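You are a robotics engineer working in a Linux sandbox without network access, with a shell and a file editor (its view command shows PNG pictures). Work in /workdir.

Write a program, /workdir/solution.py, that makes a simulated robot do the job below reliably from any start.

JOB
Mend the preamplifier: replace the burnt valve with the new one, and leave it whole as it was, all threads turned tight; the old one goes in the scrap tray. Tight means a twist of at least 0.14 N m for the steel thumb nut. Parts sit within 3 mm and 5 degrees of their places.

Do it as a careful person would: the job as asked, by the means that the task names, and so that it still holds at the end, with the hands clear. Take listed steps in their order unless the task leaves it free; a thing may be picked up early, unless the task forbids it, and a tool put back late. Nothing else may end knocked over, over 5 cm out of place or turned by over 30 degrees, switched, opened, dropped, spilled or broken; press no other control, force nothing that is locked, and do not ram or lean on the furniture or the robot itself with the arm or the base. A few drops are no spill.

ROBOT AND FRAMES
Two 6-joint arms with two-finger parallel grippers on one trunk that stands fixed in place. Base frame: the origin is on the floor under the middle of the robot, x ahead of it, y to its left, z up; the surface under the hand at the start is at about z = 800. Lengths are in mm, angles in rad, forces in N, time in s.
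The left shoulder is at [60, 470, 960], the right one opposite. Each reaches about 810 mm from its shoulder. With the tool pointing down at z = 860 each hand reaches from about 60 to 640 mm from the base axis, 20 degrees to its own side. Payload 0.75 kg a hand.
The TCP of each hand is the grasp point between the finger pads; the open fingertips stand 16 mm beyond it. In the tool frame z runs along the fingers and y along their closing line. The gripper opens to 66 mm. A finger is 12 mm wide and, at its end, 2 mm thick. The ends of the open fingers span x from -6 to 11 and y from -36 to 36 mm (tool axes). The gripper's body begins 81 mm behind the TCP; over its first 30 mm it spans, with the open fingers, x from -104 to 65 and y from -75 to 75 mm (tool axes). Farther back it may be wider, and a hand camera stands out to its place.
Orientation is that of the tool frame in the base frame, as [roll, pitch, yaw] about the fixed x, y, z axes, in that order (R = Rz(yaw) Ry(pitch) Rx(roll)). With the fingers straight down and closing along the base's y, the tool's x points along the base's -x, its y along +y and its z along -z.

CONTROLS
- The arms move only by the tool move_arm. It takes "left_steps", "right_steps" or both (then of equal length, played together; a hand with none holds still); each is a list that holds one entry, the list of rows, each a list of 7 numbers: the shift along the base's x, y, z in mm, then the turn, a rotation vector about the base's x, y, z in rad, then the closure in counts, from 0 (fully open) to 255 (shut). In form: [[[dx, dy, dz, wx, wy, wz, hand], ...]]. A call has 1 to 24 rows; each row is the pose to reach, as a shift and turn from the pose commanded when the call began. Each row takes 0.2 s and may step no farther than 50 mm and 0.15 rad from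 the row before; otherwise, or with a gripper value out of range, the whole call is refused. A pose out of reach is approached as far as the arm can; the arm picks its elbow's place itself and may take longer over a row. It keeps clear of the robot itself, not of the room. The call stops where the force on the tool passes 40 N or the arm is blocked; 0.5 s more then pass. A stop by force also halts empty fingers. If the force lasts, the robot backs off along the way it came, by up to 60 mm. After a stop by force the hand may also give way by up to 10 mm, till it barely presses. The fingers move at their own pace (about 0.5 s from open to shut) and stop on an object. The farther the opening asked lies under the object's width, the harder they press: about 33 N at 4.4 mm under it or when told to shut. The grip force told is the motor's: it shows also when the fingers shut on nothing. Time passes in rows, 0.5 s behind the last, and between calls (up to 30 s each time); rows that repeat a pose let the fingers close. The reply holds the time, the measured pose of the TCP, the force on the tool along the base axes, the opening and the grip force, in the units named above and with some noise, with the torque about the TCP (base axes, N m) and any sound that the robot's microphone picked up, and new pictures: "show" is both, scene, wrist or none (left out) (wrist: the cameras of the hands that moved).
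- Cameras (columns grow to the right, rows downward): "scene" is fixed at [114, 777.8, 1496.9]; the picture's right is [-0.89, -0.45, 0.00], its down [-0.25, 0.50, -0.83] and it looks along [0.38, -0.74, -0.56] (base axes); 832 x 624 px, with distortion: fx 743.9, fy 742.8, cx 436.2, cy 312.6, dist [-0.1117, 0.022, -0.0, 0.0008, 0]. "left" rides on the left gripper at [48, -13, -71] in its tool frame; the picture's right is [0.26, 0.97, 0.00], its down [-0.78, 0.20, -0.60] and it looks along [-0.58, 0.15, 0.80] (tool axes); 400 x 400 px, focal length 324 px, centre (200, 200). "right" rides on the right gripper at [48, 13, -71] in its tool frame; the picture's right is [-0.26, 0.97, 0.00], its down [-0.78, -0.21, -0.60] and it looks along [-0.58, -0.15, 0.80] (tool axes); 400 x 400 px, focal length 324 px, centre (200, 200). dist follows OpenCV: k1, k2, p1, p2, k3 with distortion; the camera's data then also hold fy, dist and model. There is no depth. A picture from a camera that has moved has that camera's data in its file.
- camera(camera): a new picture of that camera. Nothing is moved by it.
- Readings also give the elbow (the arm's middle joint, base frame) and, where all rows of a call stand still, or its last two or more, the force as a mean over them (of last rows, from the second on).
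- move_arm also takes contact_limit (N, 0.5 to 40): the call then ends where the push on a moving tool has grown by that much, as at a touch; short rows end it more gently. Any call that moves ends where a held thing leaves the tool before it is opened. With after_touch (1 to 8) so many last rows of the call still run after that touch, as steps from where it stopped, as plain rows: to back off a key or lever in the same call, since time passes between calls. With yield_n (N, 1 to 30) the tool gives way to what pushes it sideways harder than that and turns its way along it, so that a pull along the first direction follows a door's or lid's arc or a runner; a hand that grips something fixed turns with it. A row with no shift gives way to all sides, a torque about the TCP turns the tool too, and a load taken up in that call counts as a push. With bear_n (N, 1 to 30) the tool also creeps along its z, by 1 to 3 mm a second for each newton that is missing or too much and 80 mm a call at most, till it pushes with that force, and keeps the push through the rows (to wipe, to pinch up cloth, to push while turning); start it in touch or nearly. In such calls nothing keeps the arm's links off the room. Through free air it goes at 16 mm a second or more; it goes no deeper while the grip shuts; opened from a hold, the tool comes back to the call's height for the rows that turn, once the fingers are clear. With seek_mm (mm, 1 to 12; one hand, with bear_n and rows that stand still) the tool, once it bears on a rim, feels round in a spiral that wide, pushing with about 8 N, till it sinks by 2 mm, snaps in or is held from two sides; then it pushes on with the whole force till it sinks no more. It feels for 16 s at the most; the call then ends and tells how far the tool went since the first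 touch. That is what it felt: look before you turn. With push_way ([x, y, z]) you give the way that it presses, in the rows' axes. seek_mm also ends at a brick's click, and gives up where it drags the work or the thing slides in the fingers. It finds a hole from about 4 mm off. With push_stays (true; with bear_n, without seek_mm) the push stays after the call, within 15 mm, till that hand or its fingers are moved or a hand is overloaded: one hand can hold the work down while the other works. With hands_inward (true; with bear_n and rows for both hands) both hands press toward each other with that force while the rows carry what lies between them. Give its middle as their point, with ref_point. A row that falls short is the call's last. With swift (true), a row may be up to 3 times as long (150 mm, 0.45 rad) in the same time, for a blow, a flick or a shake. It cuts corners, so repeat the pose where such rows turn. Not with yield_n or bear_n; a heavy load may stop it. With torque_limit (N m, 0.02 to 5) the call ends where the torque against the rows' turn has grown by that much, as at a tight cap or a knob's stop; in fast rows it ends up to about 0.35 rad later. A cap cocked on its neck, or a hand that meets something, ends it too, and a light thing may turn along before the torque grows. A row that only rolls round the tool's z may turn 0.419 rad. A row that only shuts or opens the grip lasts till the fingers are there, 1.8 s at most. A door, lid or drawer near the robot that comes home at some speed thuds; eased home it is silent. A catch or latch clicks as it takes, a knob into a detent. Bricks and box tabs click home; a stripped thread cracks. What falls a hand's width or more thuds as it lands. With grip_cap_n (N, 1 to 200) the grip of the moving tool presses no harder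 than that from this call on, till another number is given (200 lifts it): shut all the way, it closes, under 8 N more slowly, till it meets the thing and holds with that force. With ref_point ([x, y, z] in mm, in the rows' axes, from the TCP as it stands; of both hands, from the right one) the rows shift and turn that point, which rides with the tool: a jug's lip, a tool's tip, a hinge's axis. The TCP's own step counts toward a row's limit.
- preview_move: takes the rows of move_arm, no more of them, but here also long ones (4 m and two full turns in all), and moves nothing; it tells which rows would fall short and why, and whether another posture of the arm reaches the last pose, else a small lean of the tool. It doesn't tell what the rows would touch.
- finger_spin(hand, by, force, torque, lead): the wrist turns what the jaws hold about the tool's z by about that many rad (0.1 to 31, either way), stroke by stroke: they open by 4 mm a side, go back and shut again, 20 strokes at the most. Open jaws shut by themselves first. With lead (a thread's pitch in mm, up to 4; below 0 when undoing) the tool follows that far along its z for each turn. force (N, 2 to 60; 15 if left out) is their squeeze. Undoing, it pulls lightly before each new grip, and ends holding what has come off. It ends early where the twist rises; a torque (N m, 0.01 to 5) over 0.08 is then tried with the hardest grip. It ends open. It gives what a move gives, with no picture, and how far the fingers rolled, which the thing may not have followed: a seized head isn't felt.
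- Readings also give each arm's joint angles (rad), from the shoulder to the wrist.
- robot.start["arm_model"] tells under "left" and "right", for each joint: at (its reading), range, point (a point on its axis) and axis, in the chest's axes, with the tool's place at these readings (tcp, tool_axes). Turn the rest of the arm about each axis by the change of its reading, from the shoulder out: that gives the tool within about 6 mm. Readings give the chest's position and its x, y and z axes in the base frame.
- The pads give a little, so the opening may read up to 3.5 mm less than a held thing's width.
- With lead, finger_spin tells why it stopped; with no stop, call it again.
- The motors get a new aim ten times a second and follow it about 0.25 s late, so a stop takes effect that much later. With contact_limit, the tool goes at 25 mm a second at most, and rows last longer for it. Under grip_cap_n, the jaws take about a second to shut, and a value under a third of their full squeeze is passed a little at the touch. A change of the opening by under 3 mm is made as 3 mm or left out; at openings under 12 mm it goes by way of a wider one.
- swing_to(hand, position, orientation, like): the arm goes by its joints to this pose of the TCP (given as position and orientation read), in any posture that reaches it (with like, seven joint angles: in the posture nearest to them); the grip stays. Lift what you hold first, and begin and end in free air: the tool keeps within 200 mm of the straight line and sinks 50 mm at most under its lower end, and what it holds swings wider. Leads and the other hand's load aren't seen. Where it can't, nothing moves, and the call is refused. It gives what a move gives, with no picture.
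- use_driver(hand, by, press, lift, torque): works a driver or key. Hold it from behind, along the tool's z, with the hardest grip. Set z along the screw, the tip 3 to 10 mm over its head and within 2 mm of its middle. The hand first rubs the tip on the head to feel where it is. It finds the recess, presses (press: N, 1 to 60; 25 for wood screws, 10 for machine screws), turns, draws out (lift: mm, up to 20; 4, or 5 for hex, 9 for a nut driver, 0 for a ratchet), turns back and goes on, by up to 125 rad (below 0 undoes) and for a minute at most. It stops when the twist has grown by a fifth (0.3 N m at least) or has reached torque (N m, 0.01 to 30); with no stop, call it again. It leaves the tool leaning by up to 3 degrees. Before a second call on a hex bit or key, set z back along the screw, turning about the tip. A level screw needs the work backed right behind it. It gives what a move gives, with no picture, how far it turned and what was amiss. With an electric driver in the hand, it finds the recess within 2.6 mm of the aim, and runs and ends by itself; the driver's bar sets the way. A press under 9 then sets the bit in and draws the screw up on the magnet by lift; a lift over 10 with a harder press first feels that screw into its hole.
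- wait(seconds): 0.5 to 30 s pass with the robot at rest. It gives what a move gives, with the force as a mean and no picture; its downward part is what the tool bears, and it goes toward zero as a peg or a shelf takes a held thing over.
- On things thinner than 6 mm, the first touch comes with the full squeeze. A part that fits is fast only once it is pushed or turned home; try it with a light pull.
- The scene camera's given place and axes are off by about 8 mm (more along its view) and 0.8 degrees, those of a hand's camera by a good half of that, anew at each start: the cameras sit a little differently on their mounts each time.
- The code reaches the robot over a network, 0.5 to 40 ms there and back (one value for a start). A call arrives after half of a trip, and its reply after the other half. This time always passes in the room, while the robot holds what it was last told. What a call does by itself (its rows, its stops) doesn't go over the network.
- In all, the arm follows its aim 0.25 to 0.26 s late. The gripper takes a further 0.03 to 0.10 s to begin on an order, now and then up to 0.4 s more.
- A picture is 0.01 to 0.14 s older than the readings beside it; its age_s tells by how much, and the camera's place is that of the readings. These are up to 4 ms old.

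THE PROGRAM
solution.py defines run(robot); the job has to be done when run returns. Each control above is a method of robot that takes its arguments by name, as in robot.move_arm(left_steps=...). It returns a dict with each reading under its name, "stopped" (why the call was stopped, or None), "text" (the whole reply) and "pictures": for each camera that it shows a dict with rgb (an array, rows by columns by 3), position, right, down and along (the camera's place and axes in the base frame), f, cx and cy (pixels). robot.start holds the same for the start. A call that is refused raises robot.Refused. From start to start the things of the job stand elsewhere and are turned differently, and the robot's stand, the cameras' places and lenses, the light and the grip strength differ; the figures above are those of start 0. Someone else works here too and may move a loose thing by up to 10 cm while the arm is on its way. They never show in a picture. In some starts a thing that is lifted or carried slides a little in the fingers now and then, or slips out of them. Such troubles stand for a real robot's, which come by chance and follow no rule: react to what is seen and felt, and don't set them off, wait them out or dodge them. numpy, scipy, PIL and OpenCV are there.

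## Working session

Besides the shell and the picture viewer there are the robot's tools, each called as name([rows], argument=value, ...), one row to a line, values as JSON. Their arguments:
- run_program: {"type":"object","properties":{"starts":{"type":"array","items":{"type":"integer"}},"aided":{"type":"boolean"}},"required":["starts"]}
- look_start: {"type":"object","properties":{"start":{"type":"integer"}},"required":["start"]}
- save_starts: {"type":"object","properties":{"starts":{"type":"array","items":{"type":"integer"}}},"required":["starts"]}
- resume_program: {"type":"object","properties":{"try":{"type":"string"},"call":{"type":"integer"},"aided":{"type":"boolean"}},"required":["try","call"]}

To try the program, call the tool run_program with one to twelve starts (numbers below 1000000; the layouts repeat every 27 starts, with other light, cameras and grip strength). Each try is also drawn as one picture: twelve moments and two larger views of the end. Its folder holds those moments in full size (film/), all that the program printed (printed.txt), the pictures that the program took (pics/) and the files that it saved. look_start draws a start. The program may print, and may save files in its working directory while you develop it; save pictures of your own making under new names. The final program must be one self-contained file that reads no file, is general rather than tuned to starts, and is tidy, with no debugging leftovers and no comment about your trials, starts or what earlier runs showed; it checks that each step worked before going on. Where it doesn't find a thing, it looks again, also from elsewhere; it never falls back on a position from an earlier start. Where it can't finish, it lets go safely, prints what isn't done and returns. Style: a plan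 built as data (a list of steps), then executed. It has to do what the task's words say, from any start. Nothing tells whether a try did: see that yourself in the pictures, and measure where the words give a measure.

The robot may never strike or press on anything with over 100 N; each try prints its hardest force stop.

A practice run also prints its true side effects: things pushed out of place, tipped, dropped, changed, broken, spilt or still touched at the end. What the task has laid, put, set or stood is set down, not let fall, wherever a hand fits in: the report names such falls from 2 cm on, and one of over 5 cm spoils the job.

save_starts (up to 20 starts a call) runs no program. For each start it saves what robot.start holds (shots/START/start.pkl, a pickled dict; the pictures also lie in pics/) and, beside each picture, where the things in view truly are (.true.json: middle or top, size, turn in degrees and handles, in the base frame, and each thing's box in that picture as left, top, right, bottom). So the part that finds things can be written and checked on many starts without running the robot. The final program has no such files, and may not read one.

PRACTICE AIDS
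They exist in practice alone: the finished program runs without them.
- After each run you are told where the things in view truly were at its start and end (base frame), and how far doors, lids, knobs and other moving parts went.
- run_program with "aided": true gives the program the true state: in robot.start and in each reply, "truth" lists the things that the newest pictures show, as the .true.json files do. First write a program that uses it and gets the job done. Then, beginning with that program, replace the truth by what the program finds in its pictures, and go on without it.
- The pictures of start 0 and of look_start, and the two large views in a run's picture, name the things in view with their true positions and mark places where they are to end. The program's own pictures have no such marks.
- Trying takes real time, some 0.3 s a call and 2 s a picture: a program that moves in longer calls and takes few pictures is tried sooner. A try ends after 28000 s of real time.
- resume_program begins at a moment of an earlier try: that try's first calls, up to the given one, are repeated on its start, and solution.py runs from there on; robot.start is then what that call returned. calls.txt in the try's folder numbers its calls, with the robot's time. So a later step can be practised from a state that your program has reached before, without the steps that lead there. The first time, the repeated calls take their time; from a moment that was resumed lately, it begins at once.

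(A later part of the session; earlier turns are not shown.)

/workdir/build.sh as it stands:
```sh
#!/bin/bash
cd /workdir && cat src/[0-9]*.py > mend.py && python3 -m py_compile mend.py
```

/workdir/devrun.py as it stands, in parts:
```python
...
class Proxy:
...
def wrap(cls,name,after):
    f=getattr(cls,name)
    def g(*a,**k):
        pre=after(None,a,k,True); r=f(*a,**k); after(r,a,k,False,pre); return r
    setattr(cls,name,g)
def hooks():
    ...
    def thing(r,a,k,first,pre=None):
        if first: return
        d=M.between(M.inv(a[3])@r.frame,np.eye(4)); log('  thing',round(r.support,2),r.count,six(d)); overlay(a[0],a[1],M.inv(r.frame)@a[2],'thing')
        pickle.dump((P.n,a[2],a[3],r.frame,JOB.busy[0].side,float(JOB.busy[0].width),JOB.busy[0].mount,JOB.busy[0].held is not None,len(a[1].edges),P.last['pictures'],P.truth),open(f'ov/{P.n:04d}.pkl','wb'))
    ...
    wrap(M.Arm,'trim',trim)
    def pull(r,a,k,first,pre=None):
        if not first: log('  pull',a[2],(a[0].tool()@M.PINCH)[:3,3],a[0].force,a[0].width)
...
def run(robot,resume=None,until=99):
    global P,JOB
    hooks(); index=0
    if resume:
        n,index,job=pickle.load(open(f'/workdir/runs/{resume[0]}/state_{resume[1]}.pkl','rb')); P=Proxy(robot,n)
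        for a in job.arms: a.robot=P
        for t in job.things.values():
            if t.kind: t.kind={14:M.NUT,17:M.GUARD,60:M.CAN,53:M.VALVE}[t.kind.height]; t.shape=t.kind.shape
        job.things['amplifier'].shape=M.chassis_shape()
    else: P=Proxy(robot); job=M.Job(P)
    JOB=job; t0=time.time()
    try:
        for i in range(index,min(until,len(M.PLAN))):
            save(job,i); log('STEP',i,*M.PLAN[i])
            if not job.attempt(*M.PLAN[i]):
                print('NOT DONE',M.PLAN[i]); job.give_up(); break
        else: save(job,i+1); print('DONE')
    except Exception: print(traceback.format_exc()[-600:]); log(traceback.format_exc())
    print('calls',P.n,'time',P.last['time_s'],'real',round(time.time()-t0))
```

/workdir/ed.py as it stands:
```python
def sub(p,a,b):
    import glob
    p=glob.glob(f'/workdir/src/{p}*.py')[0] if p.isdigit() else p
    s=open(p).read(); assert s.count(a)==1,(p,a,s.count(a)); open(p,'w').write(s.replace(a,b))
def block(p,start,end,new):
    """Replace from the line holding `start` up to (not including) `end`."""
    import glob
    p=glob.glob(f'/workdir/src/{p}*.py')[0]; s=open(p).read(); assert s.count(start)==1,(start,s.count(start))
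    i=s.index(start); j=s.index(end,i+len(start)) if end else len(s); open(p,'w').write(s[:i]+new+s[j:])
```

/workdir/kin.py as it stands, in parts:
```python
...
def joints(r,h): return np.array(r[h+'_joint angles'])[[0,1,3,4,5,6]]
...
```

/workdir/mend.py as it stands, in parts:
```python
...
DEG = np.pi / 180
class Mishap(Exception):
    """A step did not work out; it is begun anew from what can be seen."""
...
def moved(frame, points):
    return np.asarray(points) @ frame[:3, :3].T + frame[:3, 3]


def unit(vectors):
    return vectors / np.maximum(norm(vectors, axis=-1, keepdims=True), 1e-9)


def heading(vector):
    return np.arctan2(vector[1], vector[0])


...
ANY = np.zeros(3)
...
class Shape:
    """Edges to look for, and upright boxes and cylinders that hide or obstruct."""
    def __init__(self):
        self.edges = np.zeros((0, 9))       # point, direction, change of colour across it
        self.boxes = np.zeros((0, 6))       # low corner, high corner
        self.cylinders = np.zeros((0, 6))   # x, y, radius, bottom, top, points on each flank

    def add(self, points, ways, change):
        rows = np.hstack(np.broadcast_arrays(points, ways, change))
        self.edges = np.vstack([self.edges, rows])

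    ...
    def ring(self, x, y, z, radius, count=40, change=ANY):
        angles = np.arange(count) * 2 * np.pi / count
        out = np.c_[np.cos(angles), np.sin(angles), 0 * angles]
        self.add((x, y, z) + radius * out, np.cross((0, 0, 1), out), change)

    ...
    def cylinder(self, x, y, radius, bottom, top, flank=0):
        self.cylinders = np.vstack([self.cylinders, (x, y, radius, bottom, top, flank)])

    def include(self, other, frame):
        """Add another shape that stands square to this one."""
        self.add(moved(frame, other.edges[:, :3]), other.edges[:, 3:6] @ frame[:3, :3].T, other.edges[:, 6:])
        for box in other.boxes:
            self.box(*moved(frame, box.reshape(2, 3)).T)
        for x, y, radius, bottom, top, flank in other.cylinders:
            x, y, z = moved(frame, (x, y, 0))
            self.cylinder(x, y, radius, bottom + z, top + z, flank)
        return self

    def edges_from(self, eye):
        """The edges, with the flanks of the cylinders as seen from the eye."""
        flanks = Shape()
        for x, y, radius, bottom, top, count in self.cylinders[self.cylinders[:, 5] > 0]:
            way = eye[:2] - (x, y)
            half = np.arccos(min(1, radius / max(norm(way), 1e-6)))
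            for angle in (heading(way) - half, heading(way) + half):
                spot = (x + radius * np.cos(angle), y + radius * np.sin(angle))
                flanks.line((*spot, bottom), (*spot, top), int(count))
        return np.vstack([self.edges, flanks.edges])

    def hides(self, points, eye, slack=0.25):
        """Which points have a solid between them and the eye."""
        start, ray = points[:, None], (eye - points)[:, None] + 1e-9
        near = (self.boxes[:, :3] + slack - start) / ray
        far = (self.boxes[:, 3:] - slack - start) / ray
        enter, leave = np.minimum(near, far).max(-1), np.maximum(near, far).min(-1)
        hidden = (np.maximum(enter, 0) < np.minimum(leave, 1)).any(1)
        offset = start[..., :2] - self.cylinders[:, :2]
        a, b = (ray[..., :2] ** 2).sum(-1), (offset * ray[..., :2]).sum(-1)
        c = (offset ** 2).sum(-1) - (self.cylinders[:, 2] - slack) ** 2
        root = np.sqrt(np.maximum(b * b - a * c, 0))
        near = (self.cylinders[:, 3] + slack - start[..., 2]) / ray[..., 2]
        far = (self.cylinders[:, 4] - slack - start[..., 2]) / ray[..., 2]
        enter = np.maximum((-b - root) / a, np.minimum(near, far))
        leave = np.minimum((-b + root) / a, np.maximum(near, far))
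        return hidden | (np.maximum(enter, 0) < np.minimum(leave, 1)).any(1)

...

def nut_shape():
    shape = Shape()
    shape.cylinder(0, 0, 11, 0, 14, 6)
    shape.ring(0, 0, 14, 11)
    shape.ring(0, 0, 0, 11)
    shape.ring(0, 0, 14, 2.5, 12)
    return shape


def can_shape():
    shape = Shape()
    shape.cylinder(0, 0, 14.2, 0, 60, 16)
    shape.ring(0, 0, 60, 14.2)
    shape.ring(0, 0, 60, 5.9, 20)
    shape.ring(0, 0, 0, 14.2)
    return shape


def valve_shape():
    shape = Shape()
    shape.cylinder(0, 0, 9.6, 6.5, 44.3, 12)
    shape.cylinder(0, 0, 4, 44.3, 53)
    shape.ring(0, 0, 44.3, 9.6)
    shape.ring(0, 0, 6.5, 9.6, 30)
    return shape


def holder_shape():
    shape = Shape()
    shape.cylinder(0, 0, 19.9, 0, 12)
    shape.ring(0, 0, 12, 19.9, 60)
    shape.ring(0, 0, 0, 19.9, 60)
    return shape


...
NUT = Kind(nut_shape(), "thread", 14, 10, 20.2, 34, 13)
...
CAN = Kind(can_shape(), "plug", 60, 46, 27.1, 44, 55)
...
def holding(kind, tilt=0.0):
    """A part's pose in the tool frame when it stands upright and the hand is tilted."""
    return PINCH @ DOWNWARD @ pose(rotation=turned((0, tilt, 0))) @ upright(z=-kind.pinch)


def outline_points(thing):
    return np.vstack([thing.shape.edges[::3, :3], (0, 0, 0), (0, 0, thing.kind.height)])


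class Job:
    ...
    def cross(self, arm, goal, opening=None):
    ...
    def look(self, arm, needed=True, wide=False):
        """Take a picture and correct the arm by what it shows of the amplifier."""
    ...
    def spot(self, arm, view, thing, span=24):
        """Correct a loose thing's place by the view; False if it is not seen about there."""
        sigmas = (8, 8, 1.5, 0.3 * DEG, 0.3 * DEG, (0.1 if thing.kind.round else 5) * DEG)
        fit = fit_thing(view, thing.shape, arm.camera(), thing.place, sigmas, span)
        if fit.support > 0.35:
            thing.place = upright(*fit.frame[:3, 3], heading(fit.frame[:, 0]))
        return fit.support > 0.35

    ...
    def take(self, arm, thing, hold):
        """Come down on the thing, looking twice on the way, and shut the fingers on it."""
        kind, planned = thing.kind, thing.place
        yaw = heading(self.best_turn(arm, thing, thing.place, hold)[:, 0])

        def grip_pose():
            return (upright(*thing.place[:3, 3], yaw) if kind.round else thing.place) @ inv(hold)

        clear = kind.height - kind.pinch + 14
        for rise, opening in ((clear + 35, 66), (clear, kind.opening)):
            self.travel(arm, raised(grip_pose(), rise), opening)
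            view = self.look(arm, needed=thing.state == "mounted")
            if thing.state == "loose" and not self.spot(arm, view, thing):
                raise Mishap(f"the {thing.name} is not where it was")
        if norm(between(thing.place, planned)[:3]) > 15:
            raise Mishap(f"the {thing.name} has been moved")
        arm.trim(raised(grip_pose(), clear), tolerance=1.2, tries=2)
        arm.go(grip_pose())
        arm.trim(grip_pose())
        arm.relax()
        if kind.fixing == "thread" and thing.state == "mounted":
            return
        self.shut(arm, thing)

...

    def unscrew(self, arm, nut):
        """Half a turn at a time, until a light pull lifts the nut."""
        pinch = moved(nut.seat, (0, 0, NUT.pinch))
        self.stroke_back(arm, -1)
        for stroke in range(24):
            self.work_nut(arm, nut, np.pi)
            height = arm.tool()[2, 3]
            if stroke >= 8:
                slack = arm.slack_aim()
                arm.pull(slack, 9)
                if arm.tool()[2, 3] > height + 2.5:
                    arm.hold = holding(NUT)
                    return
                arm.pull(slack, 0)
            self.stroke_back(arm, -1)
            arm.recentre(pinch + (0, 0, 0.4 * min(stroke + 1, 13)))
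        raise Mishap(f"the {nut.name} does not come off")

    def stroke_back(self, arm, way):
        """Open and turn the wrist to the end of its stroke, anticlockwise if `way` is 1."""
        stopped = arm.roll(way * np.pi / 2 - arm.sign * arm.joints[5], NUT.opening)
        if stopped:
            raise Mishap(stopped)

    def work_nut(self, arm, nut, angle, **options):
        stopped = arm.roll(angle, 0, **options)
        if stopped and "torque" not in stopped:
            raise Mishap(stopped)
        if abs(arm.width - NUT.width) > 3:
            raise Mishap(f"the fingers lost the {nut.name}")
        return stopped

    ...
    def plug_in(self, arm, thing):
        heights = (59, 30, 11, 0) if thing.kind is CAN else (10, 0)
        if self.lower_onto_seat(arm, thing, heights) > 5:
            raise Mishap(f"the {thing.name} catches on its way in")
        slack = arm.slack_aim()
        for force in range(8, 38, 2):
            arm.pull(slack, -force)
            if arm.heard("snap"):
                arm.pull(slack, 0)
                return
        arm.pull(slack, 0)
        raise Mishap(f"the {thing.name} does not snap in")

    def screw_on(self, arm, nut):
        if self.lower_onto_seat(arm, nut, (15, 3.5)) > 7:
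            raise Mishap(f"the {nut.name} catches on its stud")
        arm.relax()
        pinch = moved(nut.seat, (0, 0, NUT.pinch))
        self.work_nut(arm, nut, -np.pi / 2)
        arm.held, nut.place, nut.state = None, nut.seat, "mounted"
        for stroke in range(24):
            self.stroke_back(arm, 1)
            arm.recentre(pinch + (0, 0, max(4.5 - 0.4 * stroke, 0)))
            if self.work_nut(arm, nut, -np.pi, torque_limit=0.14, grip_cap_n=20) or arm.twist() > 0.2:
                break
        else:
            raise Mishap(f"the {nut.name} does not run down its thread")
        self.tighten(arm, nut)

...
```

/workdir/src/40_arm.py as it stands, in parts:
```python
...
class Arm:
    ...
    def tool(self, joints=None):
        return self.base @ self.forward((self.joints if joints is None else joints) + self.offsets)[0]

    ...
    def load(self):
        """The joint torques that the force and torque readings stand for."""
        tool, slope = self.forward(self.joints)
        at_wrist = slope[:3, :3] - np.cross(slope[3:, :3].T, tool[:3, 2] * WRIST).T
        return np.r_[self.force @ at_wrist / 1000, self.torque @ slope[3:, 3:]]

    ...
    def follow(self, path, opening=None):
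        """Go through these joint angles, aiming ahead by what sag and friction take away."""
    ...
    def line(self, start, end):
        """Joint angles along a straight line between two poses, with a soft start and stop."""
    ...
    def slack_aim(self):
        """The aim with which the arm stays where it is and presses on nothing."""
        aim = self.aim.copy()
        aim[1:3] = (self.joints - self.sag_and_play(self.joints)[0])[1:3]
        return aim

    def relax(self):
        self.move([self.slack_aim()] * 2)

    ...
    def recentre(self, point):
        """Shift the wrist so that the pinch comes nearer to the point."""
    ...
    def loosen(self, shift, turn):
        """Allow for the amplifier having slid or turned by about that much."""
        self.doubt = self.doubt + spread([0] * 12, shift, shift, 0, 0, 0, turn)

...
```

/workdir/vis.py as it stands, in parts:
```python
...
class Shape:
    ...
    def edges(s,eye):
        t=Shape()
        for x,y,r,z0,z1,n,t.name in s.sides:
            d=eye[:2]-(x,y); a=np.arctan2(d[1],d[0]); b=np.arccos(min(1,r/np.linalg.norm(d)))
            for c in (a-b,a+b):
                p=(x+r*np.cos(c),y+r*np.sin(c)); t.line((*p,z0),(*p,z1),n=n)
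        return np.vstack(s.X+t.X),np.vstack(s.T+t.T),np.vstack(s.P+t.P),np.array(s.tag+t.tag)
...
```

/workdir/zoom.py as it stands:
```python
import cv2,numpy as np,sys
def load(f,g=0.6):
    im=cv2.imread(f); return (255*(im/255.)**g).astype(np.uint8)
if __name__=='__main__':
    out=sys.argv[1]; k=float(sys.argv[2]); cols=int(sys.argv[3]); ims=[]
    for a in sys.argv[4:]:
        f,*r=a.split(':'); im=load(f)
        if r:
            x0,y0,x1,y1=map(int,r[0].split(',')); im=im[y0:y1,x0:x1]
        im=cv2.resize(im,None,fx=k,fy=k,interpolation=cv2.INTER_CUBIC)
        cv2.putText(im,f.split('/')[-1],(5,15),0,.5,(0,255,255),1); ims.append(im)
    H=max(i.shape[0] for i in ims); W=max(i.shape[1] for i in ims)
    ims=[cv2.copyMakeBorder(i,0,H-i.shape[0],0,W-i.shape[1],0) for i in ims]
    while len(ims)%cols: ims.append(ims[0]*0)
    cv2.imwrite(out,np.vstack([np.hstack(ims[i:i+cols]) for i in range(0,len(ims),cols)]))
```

View /workdir/v/a.png

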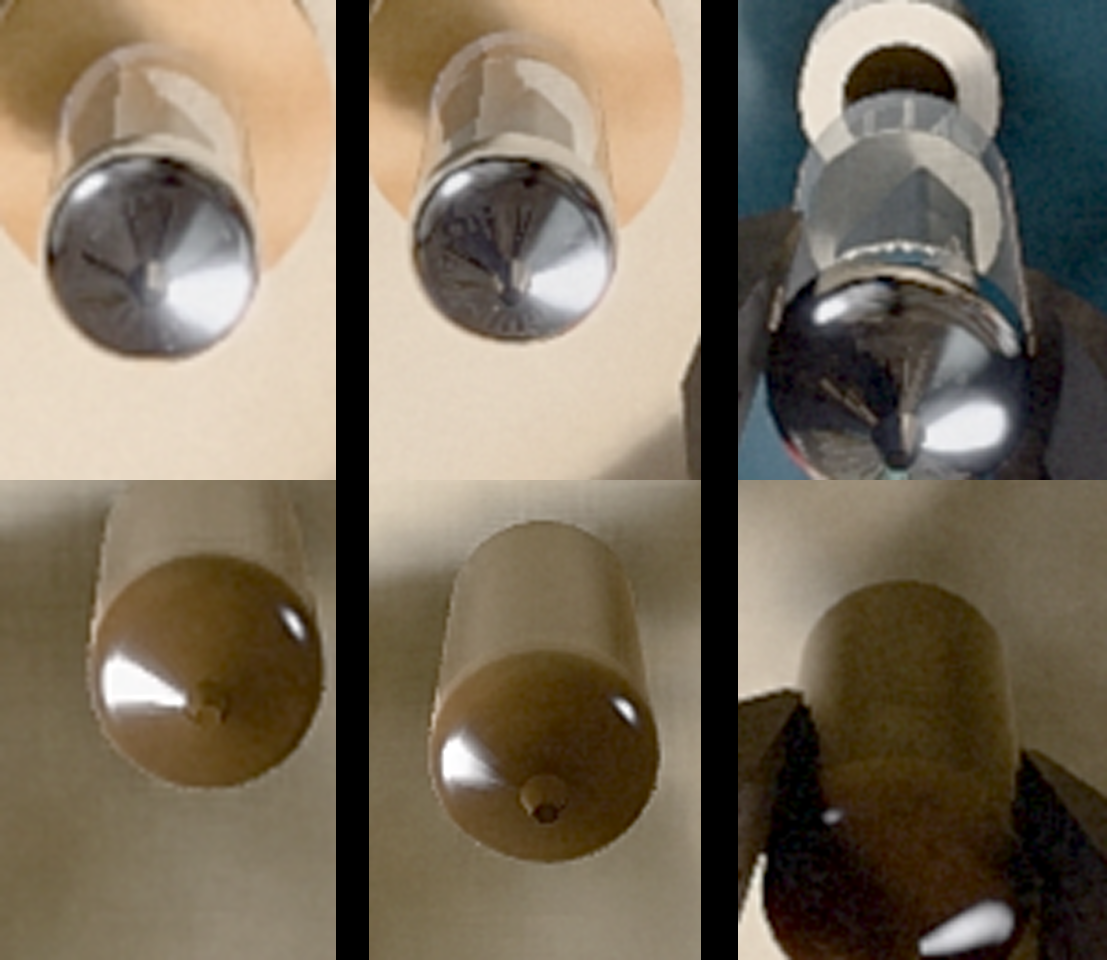

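```bash
cd /workdir && python3 - <<'E'
from ed import *
sub('20',"""        self.cylinders = np.zeros((0, 6))   # x, y, radius, bottom, top, points on each flank
""","""        self.cylinders = np.zeros((0, 6))   # x, y, radius, bottom, top, points on each flank
        self.domes = np.zeros((0, 5))       # x, y, z of the base, radius, height
""")
sub('20',"""    def include(self, other, frame):
""","""    def dome(self, x, y, z, radius, height):
        self.domes = np.vstack([self.domes, (x, y, z, radius, height)])

    def include(self, other, frame):
""")
sub('20',"""            self.cylinder(x, y, radius, bottom + z, top + z, flank)
""","""            self.cylinder(x, y, radius, bottom + z, top + z, flank)
        for dome in other.domes:
            self.dome(*moved(frame, dome[:3]), *dome[3:])
""")
block('20','    def edges_from','    def hides','''    def edges_from(self, eye):
        """The edges, with the outlines of cylinders and domes as seen from the eye."""
        seen = Shape()
        for x, y, radius, bottom, top, count in self.cylinders[self.cylinders[:, 5] > 0]:
            way = eye[:2] - (x, y)
            half = np.arccos(min(1, radius / max(norm(way), 1e-6)))
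            for angle in (heading(way) - half, heading(way) + half):
                spot = (x + radius * np.cos(angle), y + radius * np.sin(angle))
                seen.line((*spot, bottom), (*spot, top), int(count))
        angles = (np.arange(20)[:, None] + 0.5) * np.pi / 20
        for *centre, radius, height in self.domes:
            scale = np.array([radius, radius, height])
            way = (eye - centre) / scale
            sight, depth = unit(way), 1 / max(norm(way), 1.01)
            aside = unit(np.cross((1e-6, 0, 1), sight))
            halves = ((np.cross(aside, (0, 0, 1)), 0), (np.cross(sight, aside), depth))   # near base, far limb
            for out, inset in halves:
                arc = inset * sight + np.sqrt(1 - inset ** 2) * (np.cos(angles) * aside + np.sin(angles) * out)
                seen.add(centre + scale * arc, unit(scale * (np.cos(angles) * out - np.sin(angles) * aside)), ANY)
        return np.vstack([self.edges, seen.edges])

''')
block('20','def valve_shape','def holder_shape','''def valve_shape():
    shape = Shape()
    shape.cylinder(0, 0, 9.7, 6.5, 41.5, 12)
    shape.cylinder(0, 0, 2, 41.5, 53)
    shape.dome(0, 0, 41.5, 9.7, 8)
    shape.ring(0, 0, 6.5, 9.7, 30)
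    return shape


''')
block('20','def nut_shape','def can_shape','''def nut_shape():
    shape = Shape()
    shape.cylinder(0, 0, 10.7, 4, 14, 5)
    shape.ring(0, 0, 14, 10.7)
    shape.ring(0, 0, 4, 10.7)
    shape.ring(0, 0, 14, 2.5, 12)
    return shape


''')
sub('50',"""        if fit.support > 0.35:
            arm.hold = fit.frame @ inv(pinch)""","""        if fit.support > 2:
            arm.hold = fit.frame @ inv(pinch)""")
sub('50',"return np.vstack([thing.shape.edges[::3, :3], (0, 0, 0), (0, 0, thing.kind.height)])",
 "return np.vstack([thing.shape.edges_from(np.array([50, 0, 150.0]))[::3, :3], (0, 0, 0), (0, 0, thing.kind.height)])")
sub('50',"heights) > 5:","heights) > 8:")
sub('50',"if thing.kind is CAN else (10, 0)","if thing.kind is CAN else (10, 3)")
block('50','    def unscrew','    def stroke_back','''    def unscrew(self, arm, nut):
        """Half a turn at a time, until a light pull lifts the nut."""
        for stroke in range(24):
            self.regrip(arm, nut, -1, 0.4 * min(stroke, 13), stroke % 4 == 2)
            self.work_nut(arm, nut, np.pi)
            if stroke >= 10 and self.comes_up(arm):
                arm.hold = holding(NUT)
                return
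        raise Mishap(f"the {nut.name} does not come off")

    def comes_up(self, arm):
        """Whether the gripped nut follows a light pull."""
        slack, height = arm.slack_aim(), arm.tool()[2, 3]
        for force, rise in ((9, 1), (14, 3.5)):
            arm.pull(slack, force)
            if arm.tool()[2, 3] < height + rise:
                arm.pull(slack, 0)
                return False
        return True

    def regrip(self, arm, nut, way, height, with_look):
        """Open, turn the wrist back and centre the pads on the nut, which is that high up its stud."""
        self.stroke_back(arm, way)
        if with_look:
            arm.loosen(0.7, 0.2 * DEG)
            self.look(arm, needed=False)
        for _ in range(3):
            if norm(arm.recentre(moved(nut.seat, (0, 0, NUT.pinch + height)))) < 2:
                break

''')
sub('50',"""            self.stroke_back(arm, 1)
            arm.recentre(pinch + (0, 0, max(4.5 - 0.4 * stroke, 0)))
""","""            self.regrip(arm, nut, 1, max(4.5 - 0.4 * stroke, 0), stroke % 4 == 2)
""")
sub('50',"""        arm.relax()
        pinch = moved(nut.seat, (0, 0, NUT.pinch))
""","""        arm.relax()
""")
sub('devrun.py',"    def pull(r,a,k,first,pre=None):","""    def follow(r,a,k,first,pre=None):
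        if first: return a[0].aim.copy(),a[0].joints.copy()
        arm=a[0]; pickle.dump(dict(n=P.n,side=arm.side,path=np.array(a[1]),aim0=pre[0],q0=pre[1],aim=arm.aim,q=arm.joints,load=arm.load(),held=arm.held and arm.held.name),open('follow.pkl','ab'))
    wrap(M.Arm,'follow',follow)
    def send(r,a,k,first,pre=None):
        if first: return a[0].aim.copy(),a[0].joints.copy()
        arm=a[0]; pickle.dump(dict(n=P.n,side=arm.side,aims=np.array(a[1]),aim0=pre[0],q0=pre[1],aim=arm.aim,q=arm.joints,load=arm.load(),stop=r,width=float(arm.width),t=P.last['time_s']),open('send.pkl','ab'))
    wrap(M.Arm,'send',send)
    def pull(r,a,k,first,pre=None):""")
sub('devrun.py',"print(traceback.format_exc()[-600:])","print(traceback.format_exc()[-200:])")
E
./build.sh
```

```text
(no output)
```

run_program(starts=[19,0,6,18], aided=true)

```text
start 19: the program ran to its end; ended at 505 s after 328 calls; force stops 0; side effects: new valve is still touched; picture: runs/022_start19/film.png
truly, at the start (base frame, mm): valve guard middle [390.0, 165.0, 933.0], turned -90.0 degrees; tall valve middle [390.0, 215.0, 898.0], turned -90.0 degrees; tall valve middle [390.0, 115.0, 898.0], turned -90.0 degrees; new valve middle [310.0, -45.0, 846.0], turned 90.0 degrees; screening can middle [390.0, 165.0, 891.0], turned -90.0 degrees; steel thumb nut middle [390.0, 255.0, 949.0], turned -90.0 degrees; steel thumb nut middle [390.0, 75.0, 949.0], turned -90.0 degrees; burnt valve middle [390.0, 165.0, 889.0], turned -90.0 degrees; scrap tray top [440.0, -55.0, 819.0], turned 90.0 degrees; preamplifier chassis middle [414.0, 165.0, 884.0], turned -90.0 degrees; repair board middle [380.0, 195.0, 813.0], turned -90.0 degrees; scrap tray middle [440.0, -55.0, 828.0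], turned 90.0 degrees; preamplifier leaflet middle [630.0, 330.0, 933.0], turned -90.0 degrees
truly, at the end (base frame, mm): valve guard middle [407.0, 414.0, 823.0], turned -90.0 degrees; tall valve middle [388.0, 216.0, 898.0], turned -90.0 degrees; tall valve middle [388.0, 116.0, 898.0], turned -90.0 degrees; new valve middle [390.0, 165.0, 898.0], turned 90.0 degrees; screening can middle [287.0, 475.0, 845.0], turned -30.0 degrees; steel thumb nut middle [292.0, 356.0, 822.0], turned 36.0 degrees; steel thumb nut middle [293.0, 415.0, 822.0], turned -127.0 degrees; burnt valve middle [435.0, -61.0, 829.0], turned -46.0 degrees; preamplifier chassis middle [412.0, 166.0, 884.0], turned -90.0 degrees; repair board middle [380.0, 195.0, 813.0], turned -90.0 degrees; scrap tray middle [440.0, -55.0, 828.0], turned 90.0 degrees; preamplifier leaflet middle [630.0, 330.0, 933.0], turned -90.0 degrees; map sheet middle [350.0, -530.0, 800.0], its own corners [[455.0, -381.0, 800.0], [245.0, -381.0, 800.0], [245.0, -678.0, 800.0], [455.0, -678.0, 800.0]], 100% lying open; box tag middle [600.0, -410.0, 800.0], turned -86.0 degrees; box tag middle [600.0, -485.0, 800.0], turned -95.0 degrees; magnifying glass middle [585.0, -615.0, 809.0], turned 177.0 degrees
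mishap 328 the new valve does not snap in
 return r
                                ~^^^^^^^^
  File "/workdir/mend.py", line 1186, in plug_in
    raise Mishap(f"the {thing.name} does not snap in")
mend.Mishap: the new valve does not snap in

calls 328 time 505.1 real 660

start 0: the program ran to its end; ended at 214 s after 134 calls; force stops 0; side effects: none; picture: runs/022_start0/film.png
truly, at the start (base frame, mm): valve guard middle [440.0, 115.0, 933.0], turned -90.0 degrees; tall valve middle [440.0, 165.0, 898.0], turned -90.0 degrees; tall valve middle [440.0, 65.0, 898.0], turned -90.0 degrees; new valve middle [360.0, -95.0, 846.0], turned 90.0 degrees; screening can middle [440.0, 115.0, 891.0], turned -90.0 degrees; steel thumb nut middle [440.0, 205.0, 949.0], turned -90.0 degrees; steel thumb nut middle [440.0, 25.0, 949.0], turned -90.0 degrees; burnt valve middle [440.0, 115.0, 889.0], turned -90.0 degrees; scrap tray top [450.0, -124.0, 819.0], turned 130.0 degrees; preamplifier chassis middle [464.0, 115.0, 884.0], turned -90.0 degrees; scrap tray middle [450.0, -124.0, 828.0], turned 130.0 degrees; repair board middle [430.0, 145.0, 813.0], turned -90.0 degrees
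truly, at the end (base frame, mm): valve guard middle [441.0, 116.0, 933.0], turned -90.0 degrees; tall valve middle [441.0, 166.0, 898.0], turned -90.0 degrees; tall valve middle [441.0, 66.0, 898.0], turned -90.0 degrees; screening can middle [441.0, 116.0, 891.0], turned -90.0 degrees; steel thumb nut middle [344.0, 306.0, 822.0], turned 36.0 degrees; steel thumb nut middle [440.0, 26.0, 949.0], turned -91.0 degrees; scrap tray top [450.0, -124.0, 819.0], turned 130.0 degrees; preamplifier chassis middle [465.0, 116.0, 884.0], turned -90.0 degrees; repair board middle [430.0, 145.0, 813.0], turned -90.0 degrees; scrap tray middle [450.0, -124.0, 828.0], turned 130.0 degrees; preamplifier leaflet middle [690.0, 281.0, 933.0], turned -88.0 degrees; map sheet middle [400.0, -580.0, 800.0], its own corners [[505.0, -431.0, 800.0], [295.0, -431.0, 800.0], [295.0, -728.0, 800.0], [505.0, -728.0, 800.0]], 100% lying open; booklet middle [650.0, -310.0, 803.0], turned -97.0 degrees; booklet middle [650.0, -310.0, 801.0], turned -86.0 degrees
mishap 134 the fingers lost the right nut
(arm, nut, np.pi)
    ~~~~~~~~~~~~~^^^^^^^^^^^^^^^^^
  File "/workdir/mend.py", line 1134, in work_nut
    raise Mishap(f"the fingers lost the {nut.name}")
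mend.Mishap: the fingers lost the right nut

calls 134 time 213.8 real 278

start 6: the program ran to its end; ended at 485 s after 310 calls; force stops 0; side effects: burnt valve is still touched; picture: runs/022_start6/film.png
truly, at the start (base frame, mm): valve guard middle [390.0, 65.0, 933.0], turned -90.0 degrees; tall valve middle [390.0, 115.0, 898.0], turned -90.0 degrees; tall valve middle [390.0, 15.0, 898.0], turned -90.0 degrees; new valve middle [310.0, -145.0, 846.0], turned 90.0 degrees; screening can middle [390.0, 65.0, 891.0], turned -90.0 degrees; steel thumb nut middle [390.0, 155.0, 949.0], turned -90.0 degrees; steel thumb nut middle [390.0, -25.0, 949.0], turned -90.0 degrees; burnt valve middle [390.0, 65.0, 889.0], turned -90.0 degrees; scrap tray top [405.0, -128.0, 819.0], turned -164.0 degrees; preamplifier chassis middle [414.0, 65.0, 884.0], turned -90.0 degrees; repair board middle [380.0, 95.0, 813.0], turned -90.0 degrees; scrap tray middle [405.0, -128.0, 828.0], turned -164.0 degrees; preamplifier leaflet middle [647.0, 217.0, 933.0], turned -93.0 degrees
truly, at the end (base frame, mm): valve guard middle [399.0, 317.0, 823.0], turned -89.0 degrees; tall valve middle [387.0, 117.0, 898.0], turned -89.0 degrees; tall valve middle [389.0, 17.0, 898.0], turned -89.0 degrees; new valve middle [310.0, -145.0, 846.0], turned 90.0 degrees; screening can middle [280.0, 313.0, 845.0], turned -74.0 degrees; steel thumb nut middle [285.0, 256.0, 822.0], turned -69.0 degrees; steel thumb nut middle [284.0, 32.0, 822.0], turned 114.0 degrees; burnt valve middle [334.0, -142.0, 1045.0], turned -171.0 degrees; scrap tray middle [405.0, -128.0, 828.0], turned -164.0 degrees; preamplifier chassis middle [413.0, 67.0, 884.0], turned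 -89.0 degrees; repair board middle [380.0, 95.0, 813.0], turned -90.0 degrees; booklet middle [600.0, -360.0, 803.0], turned -97.0 degrees; booklet middle [600.0, -360.0, 801.0], turned -86.0 degrees; loan card middle [580.0, 500.0, 801.0], turned -180.0 degrees
mishap 310 the scrap tray is nowhere to be seen
7, in scrap
    tray = self.find_tray(arm)
  File "/workdir/mend.py", line 997, in find_tray
    raise Mishap("the scrap tray is nowhere to be seen")
mend.Mishap: the scrap tray is nowhere to be seen

calls 310 time 485.0 real 606

start 18: the program ran to its end; ended at 492 s after 303 calls; force stops 0; side effects: burnt valve was dropped, not set down; picture: runs/022_start18/film.png
truly, at the start (base frame, mm): valve guard middle [390.0, 15.0, 933.0], turned -90.0 degrees; tall valve middle [390.0, 65.0, 898.0], turned -90.0 degrees; tall valve middle [390.0, -35.0, 898.0], turned -90.0 degrees; new valve middle [310.0, -195.0, 846.0], turned 90.0 degrees; screening can middle [390.0, 15.0, 891.0], turned -90.0 degrees; steel thumb nut middle [390.0, 105.0, 949.0], turned -90.0 degrees; steel thumb nut middle [390.0, -75.0, 949.0], turned -90.0 degrees; burnt valve middle [390.0, 15.0, 889.0], turned -90.0 degrees; scrap tray top [413.0, -198.0, 819.0], turned 71.0 degrees; preamplifier chassis middle [414.0, 15.0, 884.0], turned -90.0 degrees; repair board middle [380.0, 45.0, 813.0], turned -90.0 degrees; scrap tray middle [413.0, -198.0, 828.0], turned 71.0 degrees; preamplifier leaflet middle [644.0, 172.0, 933.0], turned -89.0 degrees
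truly, at the end (base frame, mm): valve guard middle [407.0, 264.0, 823.0], turned -89.0 degrees; tall valve middle [389.0, 65.0, 898.0], turned -90.0 degrees; tall valve middle [390.0, -35.0, 898.0], turned -90.0 degrees; new valve middle [310.0, -195.0, 846.0], turned 90.0 degrees; screening can middle [288.0, 260.0, 845.0], turned -78.0 degrees; steel thumb nut middle [289.0, 203.0, 822.0], turned 143.0 degrees; steel thumb nut middle [287.0, 24.0, 822.0], turned 112.0 degrees; burnt valve middle [504.0, -200.0, 825.0], turned -90.0 degrees; scrap tray top [413.0, -198.0, 819.0], turned 71.0 degrees; box tag middle [600.0, -560.0, 800.0], turned -86.0 degrees; map sheet middle [350.0, -680.0, 800.0], its own corners [[455.0, -531.0, 800.0], [245.0, -531.0, 800.0], [245.0, -828.0, 800.0], [455.0, -828.0, 800.0]], 100% lying open; booklet middle [600.0, -410.0, 803.0], turned -97.0 degrees; booklet middle [600.0, -410.0, 801.0], turned -86.0 degrees; loan card middle [580.0, 450.0, 801.0], turned -180.0 degrees; scrap tray middle [413.0, -198.0, 828.0], turned 71.0 degrees
           ~~~~~~~~~~~~^^
Refused: row 1 steps farther than a row can; nothing moved

calls 303 time 491.6 real 599
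```

```bash
cd /workdir/runs && sed -n '/STEP 6/,/MISHAP/p' 022_start19/trace.txt | cut -c1-170; echo; sed -n '/STEP 2/,/MISHAP/p' 022_start0/trace.txt | cut -c1-150; echo; sed -n '/STEP 5/,/MISHAP/p' 022_start6/trace.txt | grep -v "pull\|trim" | tail -18 | cut -c1-170; echo;  sed -n '/STEP 5/,$p' 022_start18/trace.txt | grep -v "pull\|trim\|~~\|\^\^" | tail -28| cut -c1-170
```

```text
 284   448 STEP 6 put_on new valve
 289   463   thing 0.54 79 [ 1.8 -1.  -0.  -0.   0.  -0. ]
 291   465   thing 0.51 79 [ 0.4  0.3 -0.2 -0.   0.  -0. ]
 293   467   trim [-1.5  2.7 -8.3  0.5  0.4  0.1] -> [-1.3  2.2 -2.9  0.6  0.4  0. ] 2
 299   474   trim [-0.5  1.1 -2.7  0.4  0.3 -0.3] -> [-0.  -1.   0.   0.1  0.1  0. ] 5
 301   476   shut new valve left pinch [ -78.  -211.6  856.7] yaw -60 tilt 0 [-3.7  5.3 -0.2] 19.1  
 301   476   take new valve left pinch [ -78.  -211.6  856.7] yaw -60 tilt 0 [-3.7  5.3 -0.2] 19.1  [([310.0, -45.0, 846.0], 90.0, 0)]
 302   477   lift new valve left pinch [ -77.  -212.3  876. ] yaw -60 tilt 0 [-2.   4.6 -5.7] 19.1  
 305   484   sight left 0.79 98 [-0.7 -0.  -0.1 -0.   0.   0. ] at [  1.5  -1.5 930.3]
 305   484   thing 0.44 46 [ 0.6 -0.   0.8 -0.  -0.1 -0. ]
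 307   485   sight left 0.71 86 [ 0.1  0.2  0.1 -0.  -0.   0.1] at [  1.8  -1.4 915.5]
 307   485   thing 0.51 46 [ 0.5 -0.   0.8  0.   0.2 -0. ]
 311   489   trim [ 0.1  1.7 -2.4  0.2 -0.   0.2] -> [ 2.   0.3  0.3  0.1 -0.3  0.2] 4
 312   490   lower_onto_seat new valve left pinch [  2.1  -0.7 904.1] yaw -60 tilt 0 [ 4.7 -4.1 14.4] 19.1 5.3 [([390.0, 166.0, 897.0], 90.0, 1)]
 313   491   pull -8 [  2.1  -0.6 904.2] [-0.6 -0.2 12.3] 19.1
 314   492   pull -10 [  2.1  -0.7 904.1] [ 5.6 -4.4 17. ] 19.1
 315   493   pull -12 [  2.1  -0.5 904.1] [-4.5  4.8 14.8] 19.1
 316   494   pull -14 [  2.2  -0.6 904. ] [ 2.8 -1.7 21.4] 19.1
 317   495   pull -16 [  2.2  -0.7 904. ] [ 5.  -3.2 25.1] 19.1
 318   496   pull -18 [  2.2  -0.7 903.9] [ 5.2 -2.8 29.5] 19.1
 319   497   pull -20 [  2.1  -0.7 903.9] [ 3.2 -3.3 28.9] 19.1
 320   498   pull -22 [  2.   -0.6 903.8] [ 1.1  0.8 30.7] 19.1
 321   499   pull -24 [  1.9  -0.6 903.7] [-3.4  3.3 30.5] 19.1
 322   500   pull -26 [  1.9  -0.6 903.6] [-1.4 -0.2 33.7] 19.1
 323   501   pull -28 [  1.9  -0.5 903.4] [ 5.1 -3.4 37.7] 19.1
 324   502   pull -30 [  2.   -0.6 902.7] [ 2.9 -1.2 38.5] 19.1
 325   502   pull -32 [  1.3  -0.1 899.5] [ 0.4  0.8 35.8] 19.1
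 326   503   pull -34 [  0.9   0.4 896.3] [-1.4  0.6 36.5] 19.1
 327   504   pull -36 [  1.    0.9 894.7] [-0.4  0.4 36.1] 19.1
 328   505   pull 0 [  0.5  -0.1 897.2] [-1.   1.6 -5.2] 19.1
 328   505 MISHAP the new valve does not snap in

 117   192 STEP 2 take_off right nut
 120   198   sight left 0.61 227 [-2.7 -0.4 -0.4 -0.   0.1 -0.4] at [  -2.4  -90.7 1012.4]
 122   200   sight left 0.64 205 [ 0.  -0.1 -0.1  0.1 -0.  -0. ] at [  1.1 -91.4 978.3]
 122   200   trim [ 0.3 -0.5 -1.1 -0.1 -0.  -0.5] -> [ 0.3 -0.5 -1.1 -0.1 -0.  -0.5] 0
 128   207   trim [-1.  -0.7 -2.3  0.3  0.2 -0.6] -> [ 1.  -0.1 -0.8 -0.1 -0.1 -0.1] 5
 129   208   take right nut left pinch [  0.2 -90.6 953. ] yaw -49 tilt 9 [ 6.3 -7.9  3.8] 34.1  [([344.0, 306.0, 822.0], 36.0, 0), ([440.0, 26.0, 949
 134   214   roll 3.142 [ 13.8 -75.3 952.9] [ 6.7 -6.9  2.4] twist -0.01 0.0 q6 1.572
 134   214 MISHAP the fingers lost the right nut

 275   435   release burnt valve left pinch [-100.9 -112.2  886.5] yaw -75 tilt 1 [ 1.3 -2.6 -6.8] 34.0  
 276   435   thing 0.71 79 [-0.5 -0.8 -0.   0.  -0.  -0. ]
 276   435   set_down burnt valve left pinch [-102.6 -111.6  886.5] yaw -75 tilt 1 [ 1.3 -2.6 -6.8] 34.0  [([289.0, -46.0, 841.0], -103.0, 0)]
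 281   453   sight right 0.68 287 [-0.4  0.1  1.1  0.1 -0.   0.1] at [-101.8 -107.7  924.4]
 281   453   thing 0.64 80 [-1.1  0.1  0.  -0.  -0.   0. ]
 283   454   thing 0.65 79 [ 0.5  0.6  0.2  0.  -0.  -0. ]
 292   464   shut burnt valve right pinch [-102.4 -109.6  848.6] yaw 90 tilt 0 [2.  3.4 0.8] 18.9  
 292   464   take burnt valve right pinch [-102.4 -109.6  848.6] yaw 90 tilt 0 [2.  3.4 0.8] 18.9  [([289.0, -46.0, 841.0], -103.0, 0)]
 293   465   lift burnt valve right pinch [-102.6 -108.7  862.8] yaw 90 tilt 0 [ 1.1  1.8 -7.2] 18.9  
 296   472   tray False (array([  -6. , -199.6,  815. ]), 104) [([405.0, -128.0, 828.0], -164.0, 0)]
 298   474   tray False (array([ -16.8, -202.4,  815. ]), 103) [([405.0, -128.0, 828.0], -164.0, 0)]
 300   475   tray False (array([ -16.5, -202.1,  815. ]), 104) [([405.0, -128.0, 828.0], -164.0, 0)]
 302   477   tray False (array([ -23. , -204.1,  815. ]), 102) [([405.0, -128.0, 828.0], -164.0, 0)]
 304   479   tray False None [([405.0, -128.0, 828.0], -164.0, 0)]
 306   482   tray False (array([  27.6, -190.8,  815. ]), 104) [([405.0, -128.0, 828.0], -164.0, 0)]
 308   483   tray False (array([   1.4, -197.9,  815. ]), 14) [([405.0, -128.0, 828.0], -164.0, 0)]
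 310   485   tray False (array([ -12.3, -200.8,  815. ]), 104) [([405.0, -128.0, 828.0], -164.0, 0)]
 310   485 MISHAP the scrap tray is nowhere to be seen

  File "/workdir/mend.py", line 1288, in attempt
    getattr(self, action)(self.things[name])
  File "/workdir/mend.py", line 1270, in put_on
    arm = self.fetch(part, [part.seat])
  File "/workdir/mend.py", line 1244, in fetch
    self.remove(arm, thing, hold)
  File "/workdir/mend.py", line 1150, in remove
    self.take(arm, thing, hold)
  File "/workdir/devrun.py", line 36, in g
    pre=after(None,a,k,True); r=f(*a,**k); after(r,a,k,False,pre); return r
  File "/workdir/mend.py", line 1040, in take
    arm.relax()
  File "/workdir/mend.py", line 762, in relax
    self.move([self.slack_aim()] * 2)
  File "/workdir/mend.py", line 703, in move
    stopped = self.send(aims, opening)
  File "/workdir/devrun.py", line 36, in g
    pre=after(None,a,k,True); r=f(*a,**k); after(r,a,k,False,pre); return r
  File "/workdir/mend.py", line 695, in send
    self.read(self.robot.move_arm(**{f"{self.side}_steps": [rows]}, **options))
  File "/workdir/devrun.py", line 12, in g
    s.n+=1; r=f(**kw); s.last={**s.last,**{k:v for k,v in r.items() if k!='pictures' or v}}
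Refused: row 1 steps farther than a row can; nothing moved
```

```bash
cd /workdir/runs && sed -n '/STEP 5/,/Traceback/p' 022_start18/trace.txt | grep -v "pull" | tail -17| cut -c1-170; cd ..; cat > t23.py <<'E'
import pickle,numpy as np,sys
np.set_printoptions(precision=1,suppress=True,linewidth=220)
def loadall(p):
    f=open(p,'rb'); out=[]
    while True:
        try: out.append(pickle.load(f))
        except EOFError: return out
if __name__=='__main__':
    for s in loadall(f'runs/{sys.argv[1]}/send.pkl'):
        if int(sys.argv[2])<=s['n']<=int(sys.argv[3]): print(s['n'],s['side'][0],len(s['aims']),'q',np.degrees(s['q']),'q-aim',1000*(s['q']-s['aim']),'load',s['load'],s['width'])
E
python3 t23.py 022_start18 283 303;  python3 t23.py 022_start0 128 134; ls runs/022_start6/pics | tail -4; python3 zoom.py v/a.png 0.8 4 $(ls runs/022_start6/pics/*right.png | tail -8 | head -2) $(ls runs/022_start18/pics/*right.png | tail -5|head -2)
```

```text
 272   450   shut burnt valve right pinch [-105.3  -48.1  849.6] yaw 75 tilt 0 [ 0.1 -0.3  0.1] 19.0  
 272   450   take burnt valve right pinch [-105.3  -48.1  849.6] yaw 75 tilt 0 [ 0.1 -0.3  0.1] 19.0  [([284.0, -33.0, 841.0], -105.0, 0)]
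 273   451   lift burnt valve right pinch [-105.6  -48.5  863.9] yaw 75 tilt 1 [ 0.4  1.  -7.1] 19.0  
 276   458   tray False (array([  19.9, -224. ,  815. ]), 71) [([413.0, -198.0, 828.0], 71.0, 0)]
 278   459   tray False (array([   7.7, -233.4,  815. ]), 161) [([413.0, -198.0, 828.0], 71.0, 0)]
 280   461   tray False None [([413.0, -198.0, 828.0], 71.0, 0)]
 282   464   tray True (array([  24. , -214.4,  815. ]), 72) [([413.0, -198.0, 828.0], 71.0, 0)]
 286   469    ! heard: thud, thud
 287   470   release burnt valve right pinch [  21.9 -214.6 1054.3] yaw 13 tilt 30 [21.6 12.3  6. ] 34.0  
 289   471   tray True (array([  23.4, -215.4,  815. ]), 71) [([413.0, -198.0, 828.0], 71.0, 0)]
 289   471 STEP 6 put_on new valve
 291   472   sight right 0.74 140 [-0.8  0.4  0.2 -0.   0.1  0.1] at [  25.7 -216.3 1036.3]
 291   472   thing 0.59 80 [-1.7 -0.3 -0.   0.  -0.  -0. ]
 294   475   thing 0.64 68 [-2.5 -0.1 -0.1  0.   0.  -0. ]
 296   480   trim [102.9  -4.8 100.1 -13.   38.8 -33.2] -> [ 20.   51.4 104.3   0.6  28.7  -9.7] 2
 302   492   trim [ 69.6  52.  186.9  -6.3  44.7 -24.8] -> [ 129.1 -351.1  229.7  -94.3    6.4  -43.8] 5
 303   492 Traceback (most recent call last):
283 r 19 q [ 30.5  38.3  38.1  18.7 125.3  31.8] q-aim [ -40.8 -287.8  -91.7  113.5   93.3  129.7] load [ 0.  -1.2 -0.7  0.1 -0.2 -0. ] 19.0
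284 r 12 q [ 30.5  38.4  37.8  19.4 125.6  32.2] q-aim [ -40.4 -325.6 -124.2  135.9  171.7  157.5] load [-0.3  0.9  1.4 -0.1 -0.3  0.1] 19.0
285 r 2 q [ 30.5  38.4  37.   19.3 125.6  32.3] q-aim [-34.7  19.3  -6.3 114.3 145.3 135.8] load [ 0.1  1.9  1.3 -0.  -0.1 -0. ] 19.0
286 r 1 q [ 30.5  38.4  36.9  19.5 125.6  32.3] q-aim [-34.5  19.3  -7.8 116.9 145.5 135.9] load [-0.   2.8  1.1 -0.1 -0.   0.1] 34.0
287 r 4 q [ 30.3  37.8  38.   20.3 125.7  33.2] q-aim [ 15.4  80.6  86.  -33.7  11.3 -32. ] load [-0.2  3.7  0.1 -0.2  0.2  0.1] 34.0
288 r 12 q [ 30.5  39.1  40.5  19.3 125.6  32.4] q-aim [-228.7  580.9 -686.3  357.5  586.6   68.9] load [-0.2 -1.2 -0.2  0.  -0.2 -0. ] 34.0
290 r 21 q [ 30.5  39.3  41.1  19.3 125.4  32.5] q-aim [ -324.1   626.6 -1222.9   366.1  1184.4   419.5] load [-0.3 -0.5 -1.1 -0.1  0.4  0.1] 66.0
293 r 23 q [ 30.5  39.5  49.5  18.1 118.6  29.7] q-aim [ -320.6   577.9 -1139.6   346.4  1180.8   368.2] load [-0.1  2.1 -1.   0.1  0.3 -0. ] 34.0
295 r 3 q [ 54.9  21.6  97.7 -32.4  99.2 -14.3] q-aim [-173.5  279.1 -559.4  -74.2  760.8  224.1] load [ 0.1  2.7 -1.2  0.1  0.4  0. ] 34.0
296 r 3 q [41.7 21.2 76.  19.4 94.8 11.4] q-aim [-321.2  373.3 -801.5  251.5 1062.7  155.2] load [-0.   2.6  1.1 -0.1  0.4 -0. ] 34.0
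297 r 10 q [ 35.1  42.1  36.7  31.6 125.5  35.1] q-aim [ -249.5   582.1 -1413.7   584.1  1411.8   459.6] load [ 0.5 -1.9  0.6 -0.1 -0.3  0. ] 34.0
298 r 3 q [ 35.1  42.2  37.8  30.4 125.5  33.4] q-aim [ -532.2   516.4 -1612.2  1448.   1100.2  1341.4] load [-0.2  1.2 -0.5  0.1  0.1 -0. ] 34.0
299 r 3 q [ 35.5  42.2  38.1  29.8 125.5  33.3] q-aim [ -842.7   542.9 -2047.   2379.1  1039.5  2283. ] load [-0.   1.4 -0.6  0.1  0.2 -0. ] 34.0
300 r 3 q [ 35.7  42.2  38.7  29.2 125.5  32.6] q-aim [-1150.8   570.7 -2481.4  3298.6   991.3  3205.7] load [ 0.1  2.1 -0.   0.1  0.  -0. ] 34.0
301 r 3 q [ 48.1 -29.7 123.9 -27.3  90.2 -61.8] q-aim [-1241.1  -651.5 -1442.4  3228.    346.9  2476.8] load [ 0.3  1.  -1.5  0.1  0.4  0. ] 34.0
302 r 3 q [ 13.8  29.3  81.5 -73.5 125.4  10.9] q-aim [-1830.3     1.9 -2325.3  1865.8  1864.4  2318.7] load [-0.3 -1.3  1.6  0.1 -0.4 -0.1] 34.0
128 l 3 q [49.7 45.1 39.7 -1.1 85.2 -1.1] q-aim [-1.   8.1  6.7 -4.5 -6.  -6.5] load [-0.2 -1.7 -0.6 -0.1 -0.1 -0. ] 34.1
129 l 2 q [49.7 45.2 39.1 -0.9 85.7 -1.1] q-aim [-0.7 23.2 -1.9 -1.   3.5 -6.5] load [ 0.2 -0.1 -0.8 -0.1  0.2 -0. ] 34.1
130 l 5 q [ 50.9  44.9  39.8   0.5  85.7 -89.2] q-aim [ 19.9  18.5  11.1   5.7 -14.3   8.7] load [ 1.6  0.2 -1.6 -0.1  0.   0.1] 33.9
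131 l 1 q [ 50.5  44.6  40.3   0.6  85.6 -89.8] q-aim [ 29.3  16.5  14.7   8.4 -16.1  -1.7] load [ 2.   0.4 -1.4 -0.1 -0.   0.1] 33.9
132 l 1 q [ 49.8  44.6  40.4   0.5  85.6 -89.7] q-aim [ 29.5  16.   15.6   6.9 -16.1  -1. ] load [ 1.2 -0.7 -1.7  0.1 -0.   0. ] 33.9
133 l 1 q [ 48.2  44.6  40.4   0.5  85.7 -90. ] q-aim [  4.8  14.8  17.3   5.8 -13.5  -5.6] load [-0.3  0.8 -0.1  0.1 -0.2  0. ] 34.1
134 l 10 q [47.8 44.6 40.3 -1.9 86.1 90. ] q-aim [-1.  14.8 14.4  0.3 -6.6 -7. ] load [-0.2  0.6 -0.5  0.   0.  -0. ] 0.0
348_right.json
348_right.png
350_right.json
350_right.png
```

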